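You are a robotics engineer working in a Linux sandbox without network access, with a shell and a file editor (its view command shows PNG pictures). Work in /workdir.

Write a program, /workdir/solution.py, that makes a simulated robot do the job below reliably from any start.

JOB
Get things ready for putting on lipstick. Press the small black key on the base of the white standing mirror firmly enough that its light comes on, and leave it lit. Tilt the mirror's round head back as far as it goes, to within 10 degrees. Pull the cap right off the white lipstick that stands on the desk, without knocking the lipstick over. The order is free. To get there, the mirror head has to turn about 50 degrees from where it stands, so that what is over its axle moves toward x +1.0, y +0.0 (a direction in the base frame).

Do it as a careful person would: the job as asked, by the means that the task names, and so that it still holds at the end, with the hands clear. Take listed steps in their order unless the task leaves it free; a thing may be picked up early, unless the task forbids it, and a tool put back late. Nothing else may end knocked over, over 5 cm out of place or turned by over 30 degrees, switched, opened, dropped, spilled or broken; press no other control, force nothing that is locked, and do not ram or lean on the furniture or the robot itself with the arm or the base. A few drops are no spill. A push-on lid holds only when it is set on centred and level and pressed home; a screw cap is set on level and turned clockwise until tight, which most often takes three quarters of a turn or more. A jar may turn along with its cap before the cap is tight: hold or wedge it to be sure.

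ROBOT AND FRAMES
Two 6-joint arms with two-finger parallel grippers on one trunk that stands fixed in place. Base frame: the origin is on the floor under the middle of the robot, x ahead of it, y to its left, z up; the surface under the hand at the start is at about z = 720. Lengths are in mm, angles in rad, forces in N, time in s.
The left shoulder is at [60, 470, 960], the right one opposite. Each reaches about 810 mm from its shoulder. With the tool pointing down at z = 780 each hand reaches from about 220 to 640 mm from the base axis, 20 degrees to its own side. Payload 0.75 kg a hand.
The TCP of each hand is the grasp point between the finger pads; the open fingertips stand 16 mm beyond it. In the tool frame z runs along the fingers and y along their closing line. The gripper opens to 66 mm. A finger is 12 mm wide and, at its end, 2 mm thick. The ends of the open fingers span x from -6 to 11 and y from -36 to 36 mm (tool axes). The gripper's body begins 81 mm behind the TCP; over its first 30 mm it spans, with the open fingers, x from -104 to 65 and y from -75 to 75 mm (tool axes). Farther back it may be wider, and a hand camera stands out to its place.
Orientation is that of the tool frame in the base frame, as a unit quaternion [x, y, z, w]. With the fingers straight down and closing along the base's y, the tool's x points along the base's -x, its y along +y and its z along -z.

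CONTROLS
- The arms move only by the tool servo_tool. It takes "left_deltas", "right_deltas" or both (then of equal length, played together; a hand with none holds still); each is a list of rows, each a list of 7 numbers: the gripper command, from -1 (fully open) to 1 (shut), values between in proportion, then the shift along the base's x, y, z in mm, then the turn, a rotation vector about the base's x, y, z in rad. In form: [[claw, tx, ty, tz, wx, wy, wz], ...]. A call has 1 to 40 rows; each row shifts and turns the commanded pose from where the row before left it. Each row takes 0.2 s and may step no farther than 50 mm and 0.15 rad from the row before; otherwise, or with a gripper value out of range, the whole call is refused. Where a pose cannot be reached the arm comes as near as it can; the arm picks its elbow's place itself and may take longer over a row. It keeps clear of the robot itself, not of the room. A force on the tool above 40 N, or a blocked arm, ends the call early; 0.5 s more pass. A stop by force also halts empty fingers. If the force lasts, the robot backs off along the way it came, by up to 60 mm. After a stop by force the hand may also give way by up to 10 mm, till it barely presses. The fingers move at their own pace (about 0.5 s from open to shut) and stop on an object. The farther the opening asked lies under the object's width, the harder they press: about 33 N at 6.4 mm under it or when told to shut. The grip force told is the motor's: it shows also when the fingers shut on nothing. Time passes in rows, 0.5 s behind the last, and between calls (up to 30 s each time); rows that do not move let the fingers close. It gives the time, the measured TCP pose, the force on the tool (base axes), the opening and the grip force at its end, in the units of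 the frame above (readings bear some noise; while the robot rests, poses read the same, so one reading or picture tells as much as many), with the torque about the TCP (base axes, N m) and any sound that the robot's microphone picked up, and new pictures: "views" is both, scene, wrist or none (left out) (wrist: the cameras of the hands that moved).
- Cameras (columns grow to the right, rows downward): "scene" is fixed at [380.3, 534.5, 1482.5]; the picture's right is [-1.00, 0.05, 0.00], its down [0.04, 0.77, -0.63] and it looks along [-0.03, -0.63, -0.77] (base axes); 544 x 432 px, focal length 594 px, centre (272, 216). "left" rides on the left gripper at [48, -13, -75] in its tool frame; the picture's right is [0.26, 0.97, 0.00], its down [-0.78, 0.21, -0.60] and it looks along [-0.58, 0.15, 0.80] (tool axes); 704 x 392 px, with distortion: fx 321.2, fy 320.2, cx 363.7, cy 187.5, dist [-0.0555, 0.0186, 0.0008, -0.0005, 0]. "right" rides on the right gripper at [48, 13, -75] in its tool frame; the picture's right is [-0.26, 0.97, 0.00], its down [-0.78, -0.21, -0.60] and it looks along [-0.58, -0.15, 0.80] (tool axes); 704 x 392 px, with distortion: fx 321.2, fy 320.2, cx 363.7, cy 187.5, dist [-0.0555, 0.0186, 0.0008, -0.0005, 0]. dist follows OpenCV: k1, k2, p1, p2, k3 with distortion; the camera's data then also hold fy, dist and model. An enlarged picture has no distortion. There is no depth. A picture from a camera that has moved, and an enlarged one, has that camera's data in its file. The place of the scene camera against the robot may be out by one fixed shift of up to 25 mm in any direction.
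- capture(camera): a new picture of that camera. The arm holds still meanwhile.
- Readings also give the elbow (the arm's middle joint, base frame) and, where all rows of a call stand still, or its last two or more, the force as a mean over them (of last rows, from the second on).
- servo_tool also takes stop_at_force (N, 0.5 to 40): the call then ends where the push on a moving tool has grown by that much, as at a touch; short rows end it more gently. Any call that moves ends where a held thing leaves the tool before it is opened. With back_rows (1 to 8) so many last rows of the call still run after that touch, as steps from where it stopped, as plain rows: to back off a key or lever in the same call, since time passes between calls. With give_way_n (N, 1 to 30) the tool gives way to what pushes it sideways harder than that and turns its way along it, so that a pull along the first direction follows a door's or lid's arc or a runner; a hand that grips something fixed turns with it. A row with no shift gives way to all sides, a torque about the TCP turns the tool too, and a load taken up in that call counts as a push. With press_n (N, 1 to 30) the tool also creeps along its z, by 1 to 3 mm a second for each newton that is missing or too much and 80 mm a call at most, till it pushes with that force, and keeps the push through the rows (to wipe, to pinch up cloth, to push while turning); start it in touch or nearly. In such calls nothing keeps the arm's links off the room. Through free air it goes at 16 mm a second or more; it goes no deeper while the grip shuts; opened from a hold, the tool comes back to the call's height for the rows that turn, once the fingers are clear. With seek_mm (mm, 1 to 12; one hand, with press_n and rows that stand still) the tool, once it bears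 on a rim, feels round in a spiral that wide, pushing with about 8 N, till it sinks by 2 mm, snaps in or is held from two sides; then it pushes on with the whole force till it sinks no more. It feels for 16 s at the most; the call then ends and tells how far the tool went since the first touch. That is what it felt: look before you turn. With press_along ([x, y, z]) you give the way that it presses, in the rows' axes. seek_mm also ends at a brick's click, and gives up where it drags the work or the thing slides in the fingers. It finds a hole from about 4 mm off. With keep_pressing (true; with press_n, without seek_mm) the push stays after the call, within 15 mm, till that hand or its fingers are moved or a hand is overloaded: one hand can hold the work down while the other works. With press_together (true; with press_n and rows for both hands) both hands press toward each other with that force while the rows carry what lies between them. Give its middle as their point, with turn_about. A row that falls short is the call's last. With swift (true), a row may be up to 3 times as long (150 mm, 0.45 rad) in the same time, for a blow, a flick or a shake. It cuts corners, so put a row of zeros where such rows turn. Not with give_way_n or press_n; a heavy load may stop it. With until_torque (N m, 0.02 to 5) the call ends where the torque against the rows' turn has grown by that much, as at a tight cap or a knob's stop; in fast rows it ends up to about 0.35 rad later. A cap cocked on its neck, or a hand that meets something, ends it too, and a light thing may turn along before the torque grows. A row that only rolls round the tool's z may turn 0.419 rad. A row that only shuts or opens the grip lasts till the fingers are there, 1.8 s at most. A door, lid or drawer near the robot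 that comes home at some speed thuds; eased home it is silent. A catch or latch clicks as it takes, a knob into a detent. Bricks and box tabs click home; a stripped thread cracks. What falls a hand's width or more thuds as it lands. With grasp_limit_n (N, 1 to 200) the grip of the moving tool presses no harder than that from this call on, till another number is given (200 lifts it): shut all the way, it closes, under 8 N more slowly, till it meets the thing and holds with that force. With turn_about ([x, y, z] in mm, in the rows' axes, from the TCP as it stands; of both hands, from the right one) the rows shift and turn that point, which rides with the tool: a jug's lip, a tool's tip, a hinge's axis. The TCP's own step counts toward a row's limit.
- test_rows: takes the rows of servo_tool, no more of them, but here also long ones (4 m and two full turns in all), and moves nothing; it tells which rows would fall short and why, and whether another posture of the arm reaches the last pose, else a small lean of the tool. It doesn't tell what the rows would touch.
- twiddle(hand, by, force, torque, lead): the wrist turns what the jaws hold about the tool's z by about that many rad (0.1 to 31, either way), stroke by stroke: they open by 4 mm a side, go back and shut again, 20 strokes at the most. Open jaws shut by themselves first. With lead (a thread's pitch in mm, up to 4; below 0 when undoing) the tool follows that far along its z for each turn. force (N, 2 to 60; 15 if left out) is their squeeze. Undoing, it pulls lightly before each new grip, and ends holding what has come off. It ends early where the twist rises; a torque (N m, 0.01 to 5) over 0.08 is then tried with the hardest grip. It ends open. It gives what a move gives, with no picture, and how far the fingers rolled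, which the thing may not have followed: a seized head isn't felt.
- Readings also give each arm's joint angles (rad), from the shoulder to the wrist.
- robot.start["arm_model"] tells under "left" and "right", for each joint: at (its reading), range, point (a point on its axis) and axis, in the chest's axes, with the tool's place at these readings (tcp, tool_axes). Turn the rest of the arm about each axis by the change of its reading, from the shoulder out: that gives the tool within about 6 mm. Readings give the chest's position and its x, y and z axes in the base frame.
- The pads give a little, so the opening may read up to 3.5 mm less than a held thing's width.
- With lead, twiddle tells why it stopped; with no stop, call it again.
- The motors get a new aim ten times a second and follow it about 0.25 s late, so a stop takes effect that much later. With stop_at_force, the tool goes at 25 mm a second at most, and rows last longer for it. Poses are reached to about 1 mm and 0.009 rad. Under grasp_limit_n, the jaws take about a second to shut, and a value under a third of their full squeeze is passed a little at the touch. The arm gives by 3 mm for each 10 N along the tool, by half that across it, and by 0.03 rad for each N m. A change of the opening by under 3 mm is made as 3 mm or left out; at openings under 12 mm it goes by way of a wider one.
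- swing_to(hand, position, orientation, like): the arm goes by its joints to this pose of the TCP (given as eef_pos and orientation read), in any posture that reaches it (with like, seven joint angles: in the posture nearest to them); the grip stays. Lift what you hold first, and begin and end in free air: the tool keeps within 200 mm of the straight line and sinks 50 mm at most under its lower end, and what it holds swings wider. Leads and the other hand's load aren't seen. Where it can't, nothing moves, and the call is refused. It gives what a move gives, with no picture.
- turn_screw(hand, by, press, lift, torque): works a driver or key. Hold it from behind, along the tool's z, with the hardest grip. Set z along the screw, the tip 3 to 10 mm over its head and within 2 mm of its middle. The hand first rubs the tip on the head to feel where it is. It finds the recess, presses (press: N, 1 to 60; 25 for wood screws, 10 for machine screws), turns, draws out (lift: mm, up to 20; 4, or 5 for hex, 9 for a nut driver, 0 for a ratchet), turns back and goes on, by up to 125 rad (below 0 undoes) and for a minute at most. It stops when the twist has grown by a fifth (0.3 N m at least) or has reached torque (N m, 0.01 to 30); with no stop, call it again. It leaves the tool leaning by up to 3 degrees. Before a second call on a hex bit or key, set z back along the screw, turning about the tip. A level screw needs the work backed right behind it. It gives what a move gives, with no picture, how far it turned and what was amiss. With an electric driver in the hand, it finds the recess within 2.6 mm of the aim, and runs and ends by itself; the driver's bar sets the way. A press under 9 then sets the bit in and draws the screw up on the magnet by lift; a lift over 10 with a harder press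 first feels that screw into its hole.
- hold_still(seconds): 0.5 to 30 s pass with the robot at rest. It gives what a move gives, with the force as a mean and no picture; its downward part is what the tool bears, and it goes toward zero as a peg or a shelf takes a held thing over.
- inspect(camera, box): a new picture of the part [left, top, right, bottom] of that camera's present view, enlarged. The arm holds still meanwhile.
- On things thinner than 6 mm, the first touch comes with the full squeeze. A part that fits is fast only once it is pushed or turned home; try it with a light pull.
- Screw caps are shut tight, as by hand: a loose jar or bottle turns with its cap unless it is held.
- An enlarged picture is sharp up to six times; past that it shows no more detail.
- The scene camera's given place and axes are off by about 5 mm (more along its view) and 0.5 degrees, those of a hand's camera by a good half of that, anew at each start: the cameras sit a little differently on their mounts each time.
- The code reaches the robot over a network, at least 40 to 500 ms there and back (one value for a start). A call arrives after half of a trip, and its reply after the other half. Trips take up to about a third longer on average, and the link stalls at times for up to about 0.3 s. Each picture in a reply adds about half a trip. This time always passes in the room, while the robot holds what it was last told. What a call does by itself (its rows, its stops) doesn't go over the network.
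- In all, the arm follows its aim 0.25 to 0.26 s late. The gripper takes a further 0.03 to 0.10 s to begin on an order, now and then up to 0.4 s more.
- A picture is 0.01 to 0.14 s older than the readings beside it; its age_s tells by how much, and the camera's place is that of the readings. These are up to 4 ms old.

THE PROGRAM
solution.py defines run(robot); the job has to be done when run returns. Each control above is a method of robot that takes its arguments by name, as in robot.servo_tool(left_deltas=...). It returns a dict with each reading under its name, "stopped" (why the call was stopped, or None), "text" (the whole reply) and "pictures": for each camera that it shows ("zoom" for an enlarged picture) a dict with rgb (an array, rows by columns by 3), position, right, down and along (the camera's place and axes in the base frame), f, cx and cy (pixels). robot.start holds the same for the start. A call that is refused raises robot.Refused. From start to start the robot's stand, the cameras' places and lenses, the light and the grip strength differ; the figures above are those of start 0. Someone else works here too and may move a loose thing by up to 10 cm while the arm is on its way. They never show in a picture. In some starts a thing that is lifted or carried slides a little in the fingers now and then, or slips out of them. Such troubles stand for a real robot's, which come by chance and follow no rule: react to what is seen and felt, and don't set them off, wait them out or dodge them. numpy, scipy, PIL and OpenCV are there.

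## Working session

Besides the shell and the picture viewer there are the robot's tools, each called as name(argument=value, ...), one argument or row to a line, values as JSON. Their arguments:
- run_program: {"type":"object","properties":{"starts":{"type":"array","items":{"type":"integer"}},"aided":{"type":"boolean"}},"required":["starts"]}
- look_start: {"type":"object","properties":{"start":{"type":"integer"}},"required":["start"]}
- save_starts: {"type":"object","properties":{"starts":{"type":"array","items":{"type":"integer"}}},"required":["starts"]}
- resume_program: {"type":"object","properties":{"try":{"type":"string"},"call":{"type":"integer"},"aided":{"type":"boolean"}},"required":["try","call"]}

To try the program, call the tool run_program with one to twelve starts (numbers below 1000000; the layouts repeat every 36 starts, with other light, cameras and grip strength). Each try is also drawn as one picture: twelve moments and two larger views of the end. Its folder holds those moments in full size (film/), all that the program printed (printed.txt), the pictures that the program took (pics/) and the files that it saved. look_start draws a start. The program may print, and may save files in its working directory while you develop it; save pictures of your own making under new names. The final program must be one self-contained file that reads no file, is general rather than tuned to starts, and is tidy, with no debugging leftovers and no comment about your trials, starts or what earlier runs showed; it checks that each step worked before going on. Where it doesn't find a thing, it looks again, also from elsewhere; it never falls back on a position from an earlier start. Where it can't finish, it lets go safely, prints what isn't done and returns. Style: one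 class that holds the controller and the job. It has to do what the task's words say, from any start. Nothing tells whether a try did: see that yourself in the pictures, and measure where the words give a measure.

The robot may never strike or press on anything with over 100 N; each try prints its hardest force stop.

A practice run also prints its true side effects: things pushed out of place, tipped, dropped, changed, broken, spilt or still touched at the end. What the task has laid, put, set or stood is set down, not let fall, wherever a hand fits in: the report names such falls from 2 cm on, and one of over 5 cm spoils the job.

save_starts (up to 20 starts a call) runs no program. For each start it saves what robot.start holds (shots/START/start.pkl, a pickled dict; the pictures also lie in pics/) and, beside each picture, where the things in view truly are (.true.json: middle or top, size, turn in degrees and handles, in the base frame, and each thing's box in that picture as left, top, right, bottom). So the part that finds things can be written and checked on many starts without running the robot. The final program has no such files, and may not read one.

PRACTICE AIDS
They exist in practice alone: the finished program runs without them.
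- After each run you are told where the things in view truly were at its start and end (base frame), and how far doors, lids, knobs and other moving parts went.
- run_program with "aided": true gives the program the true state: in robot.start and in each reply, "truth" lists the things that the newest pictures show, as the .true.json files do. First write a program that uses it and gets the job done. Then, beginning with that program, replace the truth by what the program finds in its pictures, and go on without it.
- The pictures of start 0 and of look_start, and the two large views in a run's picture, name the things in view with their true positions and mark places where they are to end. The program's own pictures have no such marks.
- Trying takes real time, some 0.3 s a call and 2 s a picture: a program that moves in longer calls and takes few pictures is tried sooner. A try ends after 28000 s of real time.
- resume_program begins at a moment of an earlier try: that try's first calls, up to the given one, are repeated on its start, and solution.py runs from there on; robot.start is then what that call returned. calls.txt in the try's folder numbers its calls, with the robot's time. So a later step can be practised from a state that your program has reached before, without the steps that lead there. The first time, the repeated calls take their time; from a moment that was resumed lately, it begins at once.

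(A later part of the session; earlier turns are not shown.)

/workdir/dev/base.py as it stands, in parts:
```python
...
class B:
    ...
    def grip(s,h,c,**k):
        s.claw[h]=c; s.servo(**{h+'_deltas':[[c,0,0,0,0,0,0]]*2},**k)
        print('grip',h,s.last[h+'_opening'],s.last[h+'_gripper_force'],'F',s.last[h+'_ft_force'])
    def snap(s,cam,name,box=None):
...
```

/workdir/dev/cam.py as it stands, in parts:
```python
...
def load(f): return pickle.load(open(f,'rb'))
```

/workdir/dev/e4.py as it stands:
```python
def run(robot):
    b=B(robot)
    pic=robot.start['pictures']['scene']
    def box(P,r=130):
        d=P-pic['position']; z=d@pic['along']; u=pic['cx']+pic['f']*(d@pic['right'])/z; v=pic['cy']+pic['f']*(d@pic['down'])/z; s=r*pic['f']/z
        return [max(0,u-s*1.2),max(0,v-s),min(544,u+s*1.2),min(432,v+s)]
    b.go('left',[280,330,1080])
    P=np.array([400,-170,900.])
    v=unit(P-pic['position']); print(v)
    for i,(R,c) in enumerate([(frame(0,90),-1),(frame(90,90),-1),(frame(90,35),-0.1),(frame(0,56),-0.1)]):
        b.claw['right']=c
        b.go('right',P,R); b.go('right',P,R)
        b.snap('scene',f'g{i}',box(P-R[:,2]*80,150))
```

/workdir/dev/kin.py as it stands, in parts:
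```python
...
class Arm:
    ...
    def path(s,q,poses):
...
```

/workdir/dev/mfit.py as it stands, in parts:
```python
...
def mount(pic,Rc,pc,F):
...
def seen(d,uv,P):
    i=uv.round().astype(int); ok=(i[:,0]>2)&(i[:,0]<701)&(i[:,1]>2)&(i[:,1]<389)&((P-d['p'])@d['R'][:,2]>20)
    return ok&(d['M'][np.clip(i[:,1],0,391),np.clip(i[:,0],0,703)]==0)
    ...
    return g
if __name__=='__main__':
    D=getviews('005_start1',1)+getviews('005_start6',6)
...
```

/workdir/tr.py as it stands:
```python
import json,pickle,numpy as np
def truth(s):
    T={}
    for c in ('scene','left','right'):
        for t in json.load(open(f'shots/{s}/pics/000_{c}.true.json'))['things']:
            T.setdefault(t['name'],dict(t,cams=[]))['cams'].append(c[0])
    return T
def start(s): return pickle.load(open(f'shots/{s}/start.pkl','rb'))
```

```bash
cd /workdir; mkdir -p src; cat > src/a_head.py <<'E'
"""Lights the standing mirror, uncaps the lipstick and tilts the mirror's head back.

The joint readings have unknown zero offsets, so one Kalman filter estimates them together with the
places of the things, by matching the things' outlines to edges in the hand cameras' pictures.
Lengths are in mm, angles in rad unless a name or comment says degrees.
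"""
import cv2
import numpy as np
from scipy.spatial import cKDTree
from scipy.spatial.transform import Rotation

AHEAD, LEFT, UP = np.eye(3)
HANDS = ("left", "right")

# The arm and its gripper.
JOINTS = [0, 1, 3, 4, 5, 6]                      # the readings that belong to moving joints
BENT = np.array([0, 0, np.pi / 2, 0, 0, 0])      # reference posture of the kinematic model
STIFFNESS = np.array([43, 265, 227, 10, 37, 10]) * 1e3   # N mm per rad
FULL_OPEN = 66.0
TIP = np.array([7.0, 0.0, 17.0])                 # the fingertips' corner on the camera's side
FINGER_EDGES = [((12.8, 14.8, -10.0), (7.1, 4.0, 17.0)),   # y counts outward from the pad
                ((7.1, 0.0, 17.0), (-2.05, 0.0, 17.1)),
                ((-2.05, 0.0, 17.1), (-8.75, 1.85, -1.4))]

# The things, from their foot on the desk; the mirror's x points to its back, its y along the axle.
DESK_Z = 720.0
KEY = np.array([-42.0, 0.0, 18.0])
AXLE = np.array([0.0, 0.0, 210.0])
KEY_R, BASE_R, BASE_H, HEAD_R, GLASS_R, HEAD_HALF = 8.6, 66.2, 16.0, 90.2, 69.7, 8.3
POST_Y, BAR_Z, TUBE_R = 105.1, 31.5, 9.2
STICK_R, BAND_Z, BODY_H, CAP_H = 9.0, 24.0, 29.0, 44.0

# The filter's state, with the spread of each entry before anything is seen.
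ARM_SPREAD = [.03, .012, .012, .07, .03, .02] + [2.5] * 3 + [1] * 3 + [.006] * 3 + [3] * 3
SPREAD = {"left": ARM_SPREAD, "right": ARM_SPREAD,   # joint zeros, shoulder, tool shift, tool turn, camera
          "desk": [6],
          "mirror": [150, 150, .2, .1],              # x, y, yaw, tilt of the head
          "stick": [150, 150, .2, .004, .004],       # x, y, height, lean about x and y
          "cap": [150, 150, .2, .004, .004]}


def unit(v):
    return v / np.maximum(np.linalg.norm(v, axis=-1, keepdims=True), 1e-12)


def dot(a, b):
    return np.sum(a * b, axis=-1)


def apply(matrix, v):
    return np.einsum("...ij,...j->...i", matrix, v)


def transposed(matrix):
    return np.swapaxes(matrix, -1, -2)


def turn(vector):
    """Rotation matrices of rotation vectors."""
    vector = np.asarray(vector, float)
    return Rotation.from_rotvec(vector.reshape(-1, 3)).as_matrix().reshape(vector.shape + (3,))


def turn_between(start, end):
    """Rotation vectors, in base axes, that lead from one orientation to another."""
    step = end @ transposed(start)
    return Rotation.from_matrix(step.reshape(-1, 3, 3)).as_rotvec().reshape(step.shape[:-1])


def angle_about(axis, a, b):
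    return np.arctan2(dot(np.cross(a, b), axis), dot(a, b) - dot(a, axis) * dot(b, axis))


def heading(azimuth):
    a = np.radians(azimuth)
    return np.stack([np.cos(a), np.sin(a), 0 * a], -1)


def pointing(azimuth, pitch):
    """Tool axes with the fingers heading to azimuth, pitch below level (degrees), the camera underneath."""
    azimuth, pitch = np.broadcast_arrays(azimuth, np.radians(pitch))
    z = heading(azimuth) * np.cos(pitch)[..., None] - UP * np.sin(pitch)[..., None]
    y = heading(azimuth + 90)
    return np.stack([np.cross(y, z), y, z], -1)


def spokes(axis, count):
    a = np.arange(count)[:, None] * 2 * np.pi / count
    return np.cos(a) * np.cross(LEFT, axis) + np.sin(a) * LEFT


def circle(centre, axis, radius, count):
    """Points and tangents of a circle whose axis is square to y."""
    out = spokes(axis, count)
    return centre + radius * out, np.cross(axis, out)


def disc_outline(centre, axis, radius, half, edge, eye, count):
    """Silhouette of a thick disc with rounded edges."""
    out = spokes(axis, count)
    sight = eye - centre - radius * out
    rise = np.arctan(-dot(sight, out) / (dot(sight, axis) + 1e-9))[:, None]
    points = (radius - edge + edge * np.cos(rise)) * out + (np.sign(rise) * (half - edge) + edge * np.sin(rise)) * axis
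    return centre + points, np.cross(axis, out)


def rod_outline(start, end, radius, eye, count):
    """The two silhouette lines of a round rod."""
    start, end = np.asarray(start, float), np.asarray(end, float)
    along = unit(end - start)
    sight = eye - start - dot(eye - start, along) * along
    near = min(radius / np.linalg.norm(sight), 1.0)
    front, side = near * unit(sight), np.sqrt(1 - near ** 2) * np.cross(along, unit(sight))
    line = np.linspace(start, end, count)
    return np.vstack([line + radius * (front + side), line + radius * (front - side)]), np.tile(along, (2 * count, 1))


def sample(image, uv):
    """Bilinear values of an image at any array of pixel places."""
    flat = uv.reshape(-1, uv.shape[-2], 2).astype(np.float32)
    values = cv2.remap(image, flat[..., 0], flat[..., 1], cv2.INTER_LINEAR, borderMode=cv2.BORDER_REPLICATE)
    return values.reshape(uv.shape[:-1] + image.shape[2:])


class LipstickJob:
    """The controller of both arms and the job's three steps. A step that can't go on raises RuntimeError."""

    def __init__(self, robot):
        self.robot = robot
        self.reply = robot.start
        self.random = np.random.default_rng(0)
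        self.arms = {hand: self.read_arm(hand) for hand in HANDS}
        self.claw = dict.fromkeys(HANDS, -1.0)
        self.play = {hand: np.zeros(6) for hand in HANDS}
        self.lead = {hand: np.zeros(6) for hand in HANDS}
        ends = np.cumsum([len(spread) for spread in SPREAD.values()])
        self.slot = {name: np.arange(end - len(SPREAD[name]), end) for name, end in zip(SPREAD, ends)}
        self.state = np.zeros(ends[-1])
        self.state[self.slot["desk"]] = DESK_Z
        self.cov = np.diag(np.concatenate(list(SPREAD.values())) ** 2)
        self.known = set()
        self.views = []
        self.clutter = None

E
cat > src/b_kin.py <<'E'
    # ---------------------------------------------------------------- kinematics

    def read_arm(self, hand):
        """The arm's model, brought to the reference posture, and its camera's nominal mount."""
        start = self.robot.start
        model, chest = start["arm_model"][hand], np.array(start["chest position"])
        arm = {"at": np.array(model["at"])[JOINTS], "range": np.array(model["range"])[JOINTS],
               "points": np.array(model["point"])[JOINTS] + chest, "axes": unit(np.array(model["axis"])[JOINTS]),
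               "tcp": np.array(model["tcp"]) + chest,
               "frame": Rotation.from_matrix(np.array(model["tool_axes"]).T).as_matrix()}
        picture = start["pictures"][hand]
        lens = Rotation.from_matrix(np.c_[picture["right"], picture["down"], picture["along"]]).as_matrix()
        arm["eye"], arm["lens"] = arm["frame"].T @ (picture["position"] - arm["tcp"]), arm["frame"].T @ lens
        arm["tcp"], arm["frame"], arm["points"], arm["axes"] = self.chain(arm, BENT)
        arm["at"] = BENT
        return arm

    @staticmethod
    def chain(arm, q):
        """TCP, tool axes, joint points and joint axes of the nominal arm at joint angles q."""
        steps = turn((q - arm["at"])[..., None] * arm["axes"])
        frame, shift = np.broadcast_to(np.eye(3), q.shape[:-1] + (3, 3)), np.zeros(q.shape[:-1] + (3,))
        points, axes = [], []
        for j, (point, axis) in enumerate(zip(arm["points"], arm["axes"])):
            points.append(frame @ point + shift)
            axes.append(frame @ axis)
            frame = frame @ steps[..., j, :, :]
            shift = points[-1] - frame @ point
        return frame @ arm["tcp"] + shift, frame @ arm["frame"], np.stack(points, -2), np.stack(axes, -2)

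    def joints(self, hand):
        return np.array(self.reply[hand + "_joint angles"])[JOINTS]

    def pose(self, hand, q=None, state=None):
        """Where the tool truly is at joint readings q, as far as the filter knows."""
        fault = (self.state if state is None else state)[self.slot[hand]]
        tcp, frame, _, _ = self.chain(self.arms[hand], (self.joints(hand) if q is None else q) + fault[:6])
        return tcp + fault[6:9] + frame @ fault[9:12], frame @ turn(fault[12:15])

    def solve(self, hand, tcp, frame):
        """Joint readings that truly put the tool at a pose, and by how many rad they keep off limits and singularities."""
        arm, fault = self.arms[hand], self.state[self.slot[hand]]
        axes, (_, shoulder, elbow, _, wrist, _) = arm["axes"], arm["points"]
        frame = frame @ turn(-fault[12:15])
        reach = tcp - fault[6:9] - frame @ (fault[9:12] + arm["frame"].T @ (arm["tcp"] - wrist)) - shoulder
        upper, fore = elbow - shoulder, wrist - elbow
        waist = angle_about(axes[0], wrist - shoulder, reach)
        cosine = (dot(reach, reach) - upper @ upper - fore @ fore) / (2 * np.linalg.norm(upper) * np.linalg.norm(fore))
        bend = np.arccos(np.clip(cosine, -1, 1)) - angle_about(axes[2], upper, fore)
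        swung, bent = turn(waist[..., None] * axes[0]), turn(bend[..., None] * axes[2])
        lift = angle_about(axes[1], upper + bent @ fore, apply(transposed(swung), reach))
        basis = np.c_[axes[3], axes[4], np.cross(axes[3], axes[4])]
        m = transposed(swung @ turn(lift[..., None] * axes[1]) @ bent @ basis) @ frame @ arm["frame"].T @ basis
        roll, spin = np.arctan2(m[..., 1, 0], -m[..., 2, 0]), np.arctan2(m[..., 0, 1], m[..., 0, 2])
        flex = np.arccos(np.clip(m[..., 0, 0], -1, 1))
        q = np.stack(np.broadcast_arrays(waist, lift, bend, roll, flex, spin * np.sign(axes[5] @ axes[3])), -1)
        q = q + BENT - fault[:6]
        room = np.minimum(q - arm["range"][:, 0], arm["range"][:, 1] - q).min(-1)
        return q, np.minimum(room, np.minimum(q[..., 4] - .15, q[..., 2] - .2))

E
cat > src/d_vis.py <<'E'
    # ---------------------------------------------------------------- the things

    def desk(self):
        return self.state[self.slot["desk"]][0]

    def place(self, thing, state=None):
        """The foot and the axes of a thing."""
        state = self.state if state is None else state
        values, desk = state[self.slot[thing]], state[self.slot["desk"]][0]
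        if thing == "mirror":
            return np.array([values[0], values[1], desk]), turn(values[2] * UP)
        return values[:3] + desk * UP, turn([values[3], values[4], 0])

    def tilt(self):
        return self.state[self.slot["mirror"]][3]

    @staticmethod
    def mirror_outline(eye, tilt):
        back = turn(tilt * LEFT) @ AHEAD
        parts = [circle(KEY - .7 * UP, UP, KEY_R, 16),
                 disc_outline(BASE_H / 2 * UP, UP, BASE_R, BASE_H / 2, 2.3, eye, 48),
                 rod_outline([0, -80, BAR_Z], [0, 80, BAR_Z], TUBE_R, eye, 10),
                 rod_outline([0, POST_Y, 70], [0, POST_Y, 195], TUBE_R, eye, 10),
                 rod_outline([0, -POST_Y, 70], [0, -POST_Y, 195], TUBE_R, eye, 10),
                 disc_outline(AXLE - .5 * back, back, HEAD_R, HEAD_HALF, 3.2, eye, 48),
                 circle(AXLE - HEAD_HALF * back, back, GLASS_R, 48)]
        points, tangents = map(np.vstack, zip(*parts))
        part = np.repeat(np.arange(len(parts)), [len(p) for p, _ in parts])
        sight = eye - points
        share = dot(AXLE - points, back) / (sight @ back + 1e-9)
        behind_head = (share > 0) & (np.linalg.norm(points + share[:, None] * sight - AXLE, axis=1) < HEAD_R + 5)
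        share = -points[:, 0] / (sight[:, 0] + 1e-9)
        _, y, z = np.abs(points + share[:, None] * sight - BAR_Z * UP).T
        behind_bar = (share > 0) & (z < 16) & (y < POST_Y + TUBE_R)
        hidden = behind_head & (part < 5) | behind_bar & (part < 2) | (part == 6) & ((eye - AXLE) @ back > 0)
        return points, tangents, ~hidden

    @staticmethod
    def tube_outline(eye, height, rings):
        """An upright tube of the lipstick's width, with the near halves of rings at the given heights."""
        parts = [rod_outline(2 * UP, (height - 2) * UP, STICK_R, eye, int(height / 4))]
        parts += [circle(z * UP, UP, STICK_R - .2, 20) for z in rings]
        points, tangents = map(np.vstack, zip(*parts))
        shown = dot(points[:, :2], unit(eye[:2])) > .4 * STICK_R
        shown[:len(parts[0][0])] = True
        if eye[2] > height + 25:
            shown |= points[:, 2] == height
        return points, tangents, shown

    def outline(self, view, thing, state):
        """Points and tangents of a thing's edges in the base frame, and which of them face the camera."""
        if thing == "fingers":
            foot, axes = self.pose(view["hand"], view["q"], state)
            lines = [(np.add(line, [0, view["half"], 0]) * [1, side, 1])[::side]
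                     for side in (1, -1) for line in FINGER_EDGES]
            points = np.vstack([np.linspace(a, b, 14)[2:-2] for a, b in lines])
            tangents = np.repeat([unit(b - a) for a, b in lines], 10, axis=0)
            return foot + points @ axes.T, tangents @ axes.T, np.ones(len(points), bool)
        foot, axes = self.place(thing, state)
        eye = axes.T @ (self.camera(view, state)[0] - foot)
        if thing == "mirror":
            points, tangents, shown = self.mirror_outline(eye, state[self.slot[thing]][3])
        elif thing == "cap":
            points, tangents, shown = self.tube_outline(eye, CAP_H, (0, CAP_H))
        elif "cap" in self.known:
            points, tangents, shown = self.tube_outline(eye, BAND_Z, (0,))
        else:
            points, tangents, shown = self.tube_outline(eye, BODY_H + CAP_H, (0, BAND_Z, BODY_H, BODY_H + CAP_H))
        return foot + points @ axes.T, tangents @ axes.T, shown

    # ---------------------------------------------------------------- pictures

    def camera(self, view, state=None):
        state = self.state if state is None else state
        arm, (tcp, frame) = self.arms[view["hand"]], self.pose(view["hand"], view["q"], state)
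        return tcp + frame @ (arm["eye"] + state[self.slot[view["hand"]]][15:]), frame @ arm["lens"]

    def project(self, view, points, state=None):
        """Pixel places of base-frame points; what lies behind the camera lands far outside the picture."""
        eye, axes = self.camera(view, state)
        local, picture = (points - eye) @ axes, view["picture"]
        depth = np.maximum(local[..., 2], 1e-3)
        x, y = local[..., 0] / depth, local[..., 1] / depth
        k1, k2, p1, p2, k3 = picture.get("dist", np.zeros(5))
        r = np.minimum(x * x + y * y, 4)
        grow = 1 + r * (k1 + r * (k2 + r * k3))
        x, y = x * grow + p1 * 2 * x * y + p2 * (r + 2 * x * x), y * grow + p1 * (r + 2 * y * y) + p2 * 2 * x * y
        uv = np.stack([picture["cx"] + picture["f"] * x, picture["cy"] + picture.get("fy", picture["f"]) * y], -1)
        return np.where(local[..., 2:] > 5, np.clip(uv, -1e4, 1e4), -1e4)

    @staticmethod
    def lookup(image, uv, layer=Ellipsis):
        """Nearest pixel values; zero outside the picture."""
        u, v = np.moveaxis(np.round(uv).astype(int), -1, 0)
        rows, columns = image.shape[-2:]
        inside = (u >= 2) & (u < columns - 2) & (v >= 2) & (v < rows - 2)
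        return image[layer, np.clip(v, 0, rows - 1), np.clip(u, 0, columns - 1)] * inside

    def make_view(self, hand, picture):
        """A picture with its joint readings, its log brightness and colour, and the part that no gripper hides."""
        logs = np.log(cv2.GaussianBlur(picture["rgb"].astype(np.float32), (0, 0), .8) + 12)
        red, green, blue = np.moveaxis(logs, -1, 0)
        view = {"hand": hand, "picture": picture, "q": self.joints(hand), "half": self.reply[hand + "_opening"] / 2,
                "tones": np.dstack([logs.mean(2), 1.5 * (red - blue), 1.5 * green - .75 * (red + blue)]),
                "free": np.ones(red.shape, bool), "edges": {}, "found": set()}
        if hand not in self.known and self.match(view, "fingers"):
            self.known.add(hand)
        hidden = np.zeros(red.shape, np.uint8)
        tcp, frame = self.pose(hand)
        finger = np.array([(7.1, 0, 17), (7.1, 4, 17), (-2, 0, 17), (30, 0, -48), (30, 22, -48), (-26, 0, -48)])
        for side in (1, -1):
            corners = self.project(view, tcp + ((finger + view["half"] * LEFT) * [1, side, 1]) @ frame.T)
            cv2.fillConvexPoly(hidden, cv2.convexHull(corners.astype(np.int32)), 1)
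        other = HANDS[1 - HANDS.index(hand)]
        centres, radii = self.hand_balls(other, self.joints(other), self.reply[other + "_opening"])
        distances = np.linalg.norm(centres - self.camera(view)[0], axis=1)
        for (u, v), radius in zip(self.project(view, centres), picture["f"] * radii / distances):
            cv2.circle(hidden, (int(u), int(v)), int(radius) + 1, 1, -1)
        view["free"] = cv2.dilate(hidden, np.ones((9, 9))) == 0
        return view

    @staticmethod
    def edge_layers(view, width):
        """For each of 8 directions, how much more edge lies within width pixels than is usual thereabouts."""
        if width not in view["edges"]:
            du, dv = (cv2.Sobel(view["tones"], cv2.CV_32F, *order, scale=1 / 8) for order in ((1, 0), (0, 1)))
            layers = []
            for angle in np.arange(8) * np.pi / 8:
                c, s = float(np.cos(angle)), float(np.sin(angle))
                edge = np.linalg.norm(c * du + s * dv, axis=2) - 1.5 * np.linalg.norm(c * dv - s * du, axis=2)
                edge = cv2.dilate(np.clip(edge / .04, 0, 1) * view["free"], np.ones((width, width)))
                edge = cv2.GaussianBlur(edge, (0, 0), width / 2)
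                layers.append((edge - .7 * cv2.blur(edge, (6 * width, 6 * width))) * view["free"])
            view["edges"][width] = np.array(layers)
        return view["edges"][width]

    @staticmethod
    def nearest_edges(view, uv, normals, reach, dark_inside):
        """Offset along each normal to the likeliest edge, and that edge's strength."""
        steps = np.arange(-reach - 1.5, reach + 1.51, .5)
        line = uv[:, None] + steps[:, None] * normals[:, None]
        along = 1.5 * normals[:, None, ::-1] * [-1, 1]
        profile = sum(sample(view["tones"], line + side * along) for side in (-1, 0, 1)) / 3
        slope, steps = (profile[:, 4:] - profile[:, :-4]) / 2, steps[3:-3]
        slope = np.maximum(slope[..., 0], 0) if dark_inside else np.linalg.norm(slope, axis=2)
        before, here, after = slope[:, :-2], slope[:, 1:-1], slope[:, 2:]
        peaks = here * (here >= before) * (here > after)
        best = np.arange(len(uv)), np.argmax(np.minimum(peaks, .05 + peaks / 4) * np.exp(-(steps / reach) ** 2), axis=1)
        fine = (before - after)[best] / np.minimum((before - 2 * here + after)[best], -1e-9) / 4
        return steps[best[1]] + np.clip(fine, -.5, .5), peaks[best]

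    def linearise(self, view, thing, state, entries):
        """The seen outline's pixels and normals, and how the pixels move with the given entries of the state."""
        points, tangents, shown = self.outline(view, thing, state)
        uv = self.project(view, points, state)
        shown = shown & self.lookup(view["free"], uv)
        normals = unit(self.project(view, points + .2 * tangents, state) - uv)[:, ::-1] * [-1, 1]
        slopes = []
        for entry in entries:
            nudged = state + 1e-5 * (np.arange(len(state)) == entry)
            slopes.append((self.project(view, self.outline(view, thing, nudged)[0], nudged) - uv) / 1e-5)
        return uv[shown], normals[shown], np.stack(slopes, -1)[shown]

    def align(self, view, thing, prior, cov):
        """Fits a thing's outline to the picture. Gives the share of it that lies on edges, the state and its covariance."""
        arm = self.slot[view["hand"]]
        entries = arm[15:] if thing == "fingers" else np.r_[arm, self.slot["desk"], self.slot[thing]]
        least = 60 if thing == "mirror" else 14
        own = cov[np.ix_(entries, entries)]
        state = prior.copy()
        for width, shrink in ((11, 1.2), (7, .4), (4, .15)):
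            uv, normals, slopes = self.linearise(view, thing, state, entries)
            if len(uv) < least:
                return 0.0, prior, cov
            draws = shrink * self.random.normal(size=(3000, len(entries))) @ np.linalg.cholesky(own).T
            draws[0] = 0
            shifts = np.einsum("pck,dk->dpc", slopes, draws, optimize=True)
            if shifts.std() > width / 8:
                layer = np.round(np.arctan2(normals[:, 1], normals[:, 0]) * 8 / np.pi).astype(int) % 8
                scores = self.lookup(self.edge_layers(view, width), uv + shifts, layer).sum(1)
                state[entries] += draws[np.argmax(scores)]
        for reach in (7, 6, 5, 4, 3, 3):
            uv, normals, slopes = self.linearise(view, thing, state, entries)
            if len(uv) < least:
                return 0.0, prior, cov
            offsets, strength = self.nearest_edges(view, uv, normals, reach, thing == "fingers")
            weights = np.sqrt(np.minimum(strength / .04, 1) / (1 + (4 * offsets / reach) ** 2))
            rows = np.zeros((len(uv), len(state)))
            rows[:, entries] = np.einsum("pc,pck->pk", normals, slopes) * weights[:, None]
            gain = np.linalg.solve(rows @ cov @ rows.T + np.eye(len(uv)), rows @ cov).T
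            state = prior + gain @ (weights * offsets + rows @ (state - prior))
        change = (state - prior)[entries]
        plausible = change @ np.linalg.solve(own, change) < 60
        cov = cov - gain @ rows @ cov
        return plausible * np.mean((np.abs(offsets) < 1) & (strength > .012)), state, (cov + cov.T) / 2

    def loosened(self, thing, spread):
        """The covariance after a thing may have moved by about so much."""
        cov, entries = self.cov.copy(), self.slot[thing][:len(spread)]
        cov[entries, entries] += np.square(spread)
        return cov

    def match(self, view, thing, spread=()):
        """Looks for a thing where it is expected, give or take spread, and learns from it if it is there."""
        share, state, cov = self.align(view, thing, self.state, self.loosened(thing, spread) if spread else self.cov)
        return self.accept(view, thing, share, state, cov)

    def accept(self, view, thing, share, state, cov):
        if share < .68:
            return False
        self.state, self.cov = state, cov
        view["found"].add(thing)
        return True

    def likely_spots(self, view, thing):
        """The few places on the desk that look most like the mirror's key, or like the upright white tube."""
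        spots = np.mgrid[150:750:3, -500:500:3].reshape(2, -1).T @ np.eye(2, 3) + self.desk() * UP
        spots = spots[self.lookup(view["free"], self.project(view, spots + KEY[2] * UP))]
        bright, warmth = view["tones"][..., 0], view["tones"][..., 1]
        white = view["free"] * np.clip((np.median(self.lookup(warmth, self.project(view, spots))) - warmth) / .2, 0, 1)
        if thing == "mirror":
            inner = self.project(view, spots[:, None] + KEY[2] * UP + 6 * spokes(UP, 8))
            outer = self.project(view, spots[:, None] + BASE_H * UP + 15 * spokes(UP, 12))
            contrast = np.sort(self.lookup(bright, outer), axis=1)[:, 1] - self.lookup(bright, inner).mean(1)
            scores = np.minimum(contrast, .8) * self.lookup(white, outer).mean(1)
        else:
            height = CAP_H if thing == "cap" else BODY_H + CAP_H
            side = unit(np.cross(UP, spots - self.camera(view)[0]))[:, None]
            line = spots[:, None] + np.linspace(4, height - 2, 10)[:, None] * UP
            across = unit(self.project(view, line + UP) - self.project(view, line))[..., ::-1] * [-1, 1]
            layer = np.round(np.arctan2(across[..., 1], across[..., 0]) * 8 / np.pi).astype(int) % 8
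            edges = [self.lookup(self.edge_layers(view, 4), self.project(view, line + s * STICK_R * side), layer).mean(1)
                     for s in (1, -1)]
            inside = self.lookup(white * (bright > 4.2), self.project(view, line)).mean(1)
            foot = spots[:, None] + 15 * spokes(UP, 8)
            scores = (np.minimum(*edges) + .2) * inside * (1 - self.lookup(white, self.project(view, foot)).mean(1))
        best = []
        while len(best) < 4 and len(spots) and scores.max() > .04:
            best.append(spots[np.argmax(scores)])
            scores[np.linalg.norm(spots - best[-1], axis=1) < 15] = 0
        return best

    def search(self, view, thing):
        """Looks for a thing anywhere in the picture, whatever was known of its place."""
        entries, results = self.slot[thing], []
        cov = self.cov.copy()
        cov[entries, :] = cov[:, entries] = 0
        cov[entries, entries] = np.square(SPREAD[thing])
        for spot in self.likely_spots(view, thing):
            state, mark = self.state.copy(), KEY if thing == "mirror" else 30 * UP
            state[entries] = np.r_[spot[:2] - mark[:2], (0, self.tilt()) if thing == "mirror" else (0, 0, 0)]

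            def mark_pixel(values):
                foot, axes = self.place(thing, values)
                return self.project(view, foot + axes @ mark, values)

            rows = np.array([mark_pixel(state + nudge) - mark_pixel(state) for nudge in 1e-5 * np.eye(len(state))]).T / 1e-5
            pinned = cov - cov @ rows.T @ np.linalg.solve(rows @ cov @ rows.T + 16 * np.eye(2), rows @ cov)
            results.append(self.align(view, thing, state, (pinned + pinned.T) / 2))
            if results[-1][0] > .85:
                break
        return bool(results) and self.accept(view, thing, *max(results, key=lambda result: result[0]))

E
cat > src/e_plan.py <<'E'
    # ---------------------------------------------------------------- clearances

    def hand_balls(self, hand, q, opening):
        """Centres and radii of balls that cover a hand and its forearm at joint readings q."""
        balls = [(x, y, -94, 15) for x in (-15, 15) for y in np.linspace(-62, 62, 7)]
        balls += [(-82, 0, -112, 30), (-45, 0, -112, 20), (52, 13 if hand == "right" else -13, -82, 14)]
        balls += [(0, 0, z, 36) for z in (-130, -165, -200)]
        for z in (15, 9, 2, -7, -18, -31, -46, -65):
            width, radius = min(4.6 + .36 * (17 - z), 26), min(1.5 + .12 * (17 - z), 9)
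            balls += [(2.5 + x * (width - radius), side * (opening / 2 + radius), z, radius)
                      for x in (-1, 1) for side in (-1, 1)]
        balls = np.array(balls)
        tcp, frame = self.pose(hand, q)
        points = self.chain(self.arms[hand], q + self.state[self.slot[hand]][:6])[2]
        forearm = np.linspace(points[..., 4, :], points[..., 2, :], 7, axis=-2)[..., 1:, :]
        centres = np.concatenate([tcp[..., None, :] + balls[:, :3] @ transposed(frame), forearm], -2)
        return centres, np.r_[balls[:, 3], [30] * 6]

E
cat > dev/off1.py <<'E'
import sys,glob,time,pickle; sys.path.insert(0,'.')
exec(''.join(open(f'src/{n}.py').read() for n in('a_head','b_kin','d_vis','e_plan')))
from tr import *
np.set_printoptions(precision=2,suppress=True,linewidth=170)
class Fake:
    def __init__(s,st): s.start=st
class T(LipstickJob):
    def accept(s,view,thing,share,state,cov):
        view.setdefault('log',[]).append((thing[:4],round(float(share),2))); return super().accept(view,thing,share,state,cov)
    def draw(s,view,label=''):
        im=view['picture']['rgb'].copy(); im[~view['free'],2]=120
        for th in view['found']:
            P,_,sh=s.outline(view,th,s.state); uv=s.project(view,P)
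            for u in uv[sh]: cv2.circle(im,tuple((u*8).round().astype(int).tolist()),9,(255,0,0),-1,cv2.LINE_AA,3)
        cv2.putText(im,label+' '+str(view.get('log','')),(5,380),0,.5,(255,255,0),1); return im
def grid(ims,cols,out='v/a.png',scale=1):
    ims=list(ims)+[ims[0]*0]*(-len(ims)%cols); W=np.vstack([np.hstack(ims[i:i+cols]) for i in range(0,len(ims),cols)])
    cv2.imwrite(out,cv2.resize(W,None,fx=scale,fy=scale,interpolation=cv2.INTER_AREA)[...,::-1])
if __name__=='__main__':
  for s in(1,6):
    j=T(Fake(start(s))); ims=[]
    for h in HANDS:
        q=j.joints(h)+np.array([.1,.2,.1,.5,-.6,.3]); p,R=j.pose(h,q); print('ik',j.solve(h,p,R)[0]-q,j.solve(h,p,R)[1])
        print(h,j.make_view(h,j.reply['pictures'][h])['log'],j.state[j.slot[h]][15:])
    for f in sorted(glob.glob(f'runs/005_start{s}/[LR]??.pkl')):
        e=pickle.load(open(f,'rb')); h='left' if f[-7]=='L' else 'right'; j.reply=e['last']; t=time.time()
        i=j.slot[h][9:15]; j.cov[i,i]+=np.array([.5]*3+[.0015]*3)**2
        v=j.make_view(h,e['pic'])
        for th in('mirror','stick'):
            if th in j.known: j.match(v,th)
            elif j.search(v,th): j.known.add(th)
        print(f[-7:-4],v.get('log'),'%.1fs'%(time.time()-t),j.state[j.slot['mirror']]*[1,1,57.3,57.3],j.state[j.slot['stick']][:2],'%.1f'%j.desk(),np.degrees(j.state[j.slot[h]][:6]).round(1))
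        ims.append(j.draw(v,f[-7:-4]))
  grid([ims[i] for i in(0,7,15,17,23,28)],2)
E
python3 dev/off1.py
```

```text
ik [-0.  0. -0. -0.  0. -0.] 0.8851721162611356
left [('fing', 0.77)] [-0.5  -1.39  2.54]
ik [ 0. -0.  0.  0. -0.  0.] 0.496859857110995
right [('fing', 0.95)] [ 0.73  1.87 -3.  ]
L00 [('mirr', 0.82), ('stic', 0.4)] 2.0s [431.53 196.87   1.26   7.64] [0. 0.] 717.0 [-0.  -0.  -0.  -4.4  1.2 -0.1]
L01 [('mirr', 0.82), ('stic', 0.6)] 1.3s [431.71 197.28   1.49   7.64] [0. 0.] 716.7 [-0.1 -0.1  0.1 -4.5  1.2 -0.1]
L02 [('mirr', 0.78), ('stic', 0.39)] 1.4s [431.31 198.41   1.61   8.08] [0. 0.] 719.1 [ 0.  -0.7  0.4 -4.8  1.   0.1]
L03 [('mirr', 0.95), ('stic', 0.73)] 1.3s [433.23 200.7    2.05   8.18] [433.   -38.87] 717.3 [-0.3 -0.5  0.7 -4.8  0.5  0.3]
L04 [('mirr', 0.9), ('stic', 0.0)] 0.2s [438.38 202.65   2.51   8.35] [439.74 -36.91] 715.9 [-0.8 -0.1  0.5 -4.9  0.4  0.2]
L05 [('mirr', 0.93), ('stic', 0.0)] 0.2s [439.87 203.41   2.58   8.43] [441.24 -36.12] 715.0 [-1.1 -0.   0.6 -4.9  0.1  0. ]
L06 [('mirr', 0.88), ('stic', 0.6)] 0.3s [439.21 202.47   2.47   8.46] [440.03 -37.1 ] 715.2 [-0.9 -0.   0.6 -4.9  0.1  0.1]
L07 [('mirr', 0.88), ('stic', 0.78)] 0.3s [438.99 201.57   2.33   8.5 ] [438.95 -38.08] 715.1 [-0.9  0.1  0.6 -4.9  0.1  0. ]
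L08 [('mirr', 0.88), ('stic', 0.0)] 0.3s [439.24 201.73   2.43   8.55] [439.59 -37.91] 715.7 [-0.9  0.1  0.4 -4.9  0.2  0. ]
L09 [('mirr', 0.87), ('stic', 0.83)] 0.3s [438.89 201.14   2.36   8.56] [438.8  -38.49] 715.7 [-0.8  0.1  0.4 -4.9  0.2 -0. ]
L10 [('mirr', 0.92), ('stic', 0.0)] 0.2s [439.04 201.05   2.35   8.61] [438.91 -38.52] 715.6 [-0.9  0.1  0.4 -4.9  0.2 -0. ]
L11 [('mirr', 0.89), ('stic', 0.77)] 0.3s [439.15 200.99   2.37   8.62] [439.   -38.59] 715.6 [-0.9  0.2  0.4 -4.9  0.2 -0. ]
L12 [('mirr', 0.92), ('stic', 0.76)] 0.3s [438.88 200.48   2.28   8.65] [438.37 -39.16] 715.9 [-0.8  0.2  0.4 -4.9  0.2 -0.1]
L13 [('mirr', 0.88), ('stic', 0.96)] 0.3s [434.98 195.06   1.43   8.67] [430.87 -44.57] 716.2 [-0.   0.2  0.4 -4.9  0.1 -0.1]
L14 [('mirr', 0.94), ('stic', 0.89)] 0.4s [432.5  190.96   0.88   8.68] [426.09 -48.76] 716.2 [ 0.6  0.3  0.3 -4.9  0.2 -0.1]
L15 [('mirr', 0.0), ('stic', 0.75)] 0.2s [432.57 191.11   0.9    8.68] [426.26 -48.59] 716.3 [ 0.6  0.3  0.3 -4.9  0.2 -0.1]
L16 [('mirr', 0.93), ('stic', 0.94)] 0.5s [432.76 191.69   0.96   8.72] [426.63 -48.02] 716.8 [ 0.5  0.3  0.3 -4.9  0.2 -0.1]
R00 [('mirr', 0.0), ('stic', 0.92)] 0.5s [424.72 180.36  -0.69   8.72] [411.65 -59.27] 718.2 [ 0.9  1.1  0.5 -3.6 -0.8 -0.2]
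R01 [('mirr', 0.0), ('stic', 0.94)] 0.3s [425.1  180.69  -0.63   8.72] [412.31 -58.95] 717.9 [ 1.4  1.   0.2 -3.9 -0.4  0.3]
R02 [('mirr', 0.8), ('stic', 0.84)] 0.8s [428.96 184.22   0.14   8.87] [419.39 -55.47] 717.3 [ 1.5  0.6  0.2 -4.5 -0.8  0.8]
R03 [('mirr', 0.94), ('stic', 0.92)] 0.4s [429.09 183.38   0.15   8.95] [419.58 -56.38] 717.1 [ 1.3  0.5  0.5 -4.3 -0.8  0.5]
R04 [('mirr', 0.87), ('stic', 0.83)] 0.3s [428.81 183.18   0.08   9.04] [419.   -56.56] 717.1 [ 1.3  0.4  0.6 -4.2 -0.8  0.5]
R05 [('mirr', 0.86), ('stic', 0.74)] 0.3s [427.74 181.8   -0.19   9.1 ] [416.93 -58.08] 717.4 [ 1.5  0.3  0.7 -4.2 -0.7  0.9]
R06 [('mirr', 0.82), ('stic', 0.86)] 0.4s [427.79 181.82  -0.19   9.15] [417.03 -58.06] 717.5 [ 1.4  0.3  0.7 -4.2 -0.6  0.8]
R07 [('mirr', 0.0), ('stic', 0.95)] 0.4s [427.68 181.72  -0.22   9.15] [416.81 -58.14] 717.7 [ 1.4  0.2  0.6 -4.2 -0.5  0.9]
R08 [('mirr', 0.77), ('stic', 0.81)] 0.4s [427.72 181.93  -0.21   9.17] [416.91 -57.93] 717.8 [ 1.4  0.3  0.6 -4.2 -0.5  0.8]
R09 [('mirr', 0.72), ('stic', 0.84)] 0.3s [427.56 181.52  -0.27   9.19] [416.58 -58.34] 717.5 [ 1.4  0.2  0.8 -4.1 -0.7  0.9]
R10 [('mirr', 0.78), ('stic', 0.82)] 0.3s [427.38 181.22  -0.32   9.2 ] [416.25 -58.61] 717.5 [ 1.4  0.1  0.9 -4.1 -0.7  0.9]
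R11 [('mirr', 0.78), ('stic', 0.86)] 0.3s [427.4  181.23  -0.32   9.23] [416.25 -58.62] 717.8 [ 1.4  0.1  0.9 -4.1 -0.6  0.8]
R12 [('mirr', 0.88), ('stic', 0.85)] 0.3s [427.29 181.05  -0.35   9.28] [416.02 -58.79] 717.9 [ 1.4 -0.   0.9 -4.1 -0.6  0.9]
R13 [('mirr', 0.85), ('stic', 0.9)] 0.5s [427.36 180.86  -0.31   9.29] [416.24 -58.95] 718.0 [ 1.3 -0.1  0.9 -4.  -0.6  0.8]
ik [-0.  0.  0.  0.  0. -0.] 0.8807228761482127
left [('fing', 0.93)] [-5.67  0.82  1.78]
ik [ 0. -0.  0. -0. -0.  0.] 0.7109285880208379
right [('fing', 1.0)] [-0.97  0.28 -1.71]
L00 [('mirr', 0.95), ('stic', 0.41)] 1.5s [424.05  80.58   0.39  10.04] [0. 0.] 717.9 [ 0.   0.1  0.1 -0.2  1.7 -0. ]
L01 [('mirr', 0.93), ('stic', 0.64)] 1.3s [422.28  81.64   0.42   9.9 ] [0. 0.] 719.3 [ 0.  -0.1  0.1  0.   1.9  0.1]
L02 [('mirr', 0.91), ('stic', 0.46)] 1.3s [421.87  78.75  -0.36   9.95] [0. 0.] 717.9 [ 0.1 -0.1  0.4  0.1  1.6 -0.5]
L03 [('mirr', 0.95), ('stic', 0.52)] 1.5s [421.98  78.35  -0.4    9.91] [0. 0.] 717.5 [ 0.  -0.   0.4  0.2  1.4 -0.6]
L04 [('mirr', 0.97), ('stic', 0.43)] 1.2s [421.92  79.85  -0.33   9.88] [0. 0.] 718.4 [-0.  -0.3  0.6  0.1  1.5 -0.5]
L05 [('mirr', 0.96), ('stic', 0.44)] 1.2s [421.86  80.12  -0.39   9.87] [0. 0.] 718.9 [-0.  -0.3  0.5  0.1  1.6 -0.6]
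L06 [('mirr', 0.94), ('stic', 0.51)] 1.2s [421.87  80.3   -0.34   9.85] [0. 0.] 719.2 [-0.  -0.3  0.5  0.1  1.6 -0.5]
L07 [('mirr', 0.87), ('stic', 0.38)] 1.2s [421.6   80.29  -0.29   9.84] [0. 0.] 719.3 [ 0.  -0.3  0.5  0.1  1.6 -0.5]
L08 [('mirr', 0.84), ('stic', 0.62)] 1.2s [431.08  89.76   1.15   9.85] [0. 0.] 719.3 [-1.4 -0.4  0.6  0.   1.7 -0.5]
L09 [('mirr', 0.88), ('stic', 0.36)] 1.3s [429.63  89.11   1.05   9.85] [0. 0.] 719.7 [-1.3 -0.4  0.5  0.   1.8 -0.4]
L10 [('mirr', 0.88), ('stic', 0.43)] 1.2s [444.85 102.76   3.22   9.85] [0. 0.] 719.7 [-3.4 -0.3  0.4  0.   1.8 -0.4]
L11 [('mirr', 0.87), ('stic', 0.72)] 1.2s [445.13 102.91   3.25   9.85] [634.88 152.24] 719.7 [-3.5 -0.3  0.4 -0.   1.8 -0.4]
L12 [('mirr', 0.97), ('stic', 0.23)] 0.4s [443.74 101.75   3.12   9.82] [633.99 150.83] 719.9 [-3.2 -0.3  0.5 -0.   1.8 -0.3]
L13 [('mirr', 0.86), ('stic', 0.3)] 0.3s [443.67 101.71   3.13   9.81] [633.85 150.82] 720.0 [-3.2 -0.3  0.5 -0.1  1.7 -0.3]
L14 [('mirr', 0.98), ('stic', 0.0)] 0.3s [444.91 103.25   3.25   9.79] [635.08 152.72] 720.4 [-3.4 -0.4  0.6 -0.   1.7 -0.4]
L15 [('mirr', 0.0), ('stic', 0.0)] 0.0s [444.91 103.25   3.25   9.79] [635.08 152.72] 720.4 [-3.4 -0.4  0.6 -0.   1.7 -0.4]
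L16 [('mirr', 0.0), ('stic', 0.19)] 0.3s [444.91 103.25   3.25   9.79] [635.08 152.72] 720.4 [-3.4 -0.4  0.6 -0.   1.7 -0.4]
R00 [('mirr', 0.0), ('stic', 0.0)] 0.0s [444.91 103.25   3.25   9.79] [635.08 152.72] 720.4 [0. 0. 0. 0. 0. 0.]
R01 [('mirr', 0.0), ('stic', 0.51)] 0.5s [444.91 103.25   3.25   9.79] [635.08 152.72] 720.4 [0. 0. 0. 0. 0. 0.]
R02 [('mirr', 0.91), ('stic', 0.42)] 0.7s [426.28  86.3    0.72   9.83] [618.52 127.41] 719.2 [-1.1  0.2 -0.3  3.4  1.  -0.6]
R03 [('mirr', 0.97), ('stic', 0.61)] 0.4s [425.9   86.48   0.65   9.83] [618.19 127.35] 718.3 [-0.7  0.4 -0.2  3.   0.5  0. ]
R04 [('mirr', 0.94), ('stic', 0.39)] 0.3s [425.31  85.91   0.57   9.86] [617.67 126.52] 718.3 [-0.6  0.2  0.1  3.   0.4  0.1]
R05 [('mirr', 0.89), ('stic', 0.35)] 0.4s [424.83  85.08   0.51   9.88] [617.25 125.49] 718.2 [-0.6  0.   0.3  2.9  0.5  0.2]
R06 [('mirr', 0.0), ('stic', 0.4)] 0.2s [424.83  85.08   0.51   9.88] [617.25 125.49] 718.2 [-0.6  0.   0.3  2.9  0.5  0.2]
R07 [('mirr', 0.0), ('stic', 0.0)] 0.0s [424.83  85.08   0.51   9.88] [617.25 125.49] 718.2 [-0.6  0.   0.3  2.9  0.5  0.2]
R08 [('mirr', 0.67), ('stic', 0.26)] 0.4s [424.83  85.08   0.51   9.88] [617.25 125.49] 718.2 [-0.6  0.   0.3  2.9  0.5  0.2]
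R09 [('mirr', 0.77), ('stic', 0.31)] 0.4s [424.54  84.95   0.46   9.88] [616.99 125.22] 718.9 [-0.5 -0.1  0.1  2.9  0.8  0.4]
R10 [('mirr', 0.7), ('stic', 0.25)] 0.3s [424.2   84.56   0.42   9.88] [616.7  124.69] 719.2 [-0.5 -0.2  0.1  2.9  0.9  0.4]
R11 [('mirr', 0.82), ('stic', 0.14)] 0.4s [424.43  84.87   0.45   9.87] [616.91 125.11] 719.8 [-0.5 -0.2 -0.2  2.9  1.1  0.4]
R12 [('mirr', 0.85), ('stic', 0.14)] 0.4s [424.75  85.23   0.5    9.87] [617.2  125.62] 720.2 [-0.5 -0.2 -0.3  2.9  1.2  0.4]
R13 [('mirr', 0.93), ('stic', 0.5)] 0.3s [424.05  84.46   0.41   9.88] [616.57 124.55] 720.4 [-0.5 -0.3 -0.2  2.9  1.2  0.4]
```

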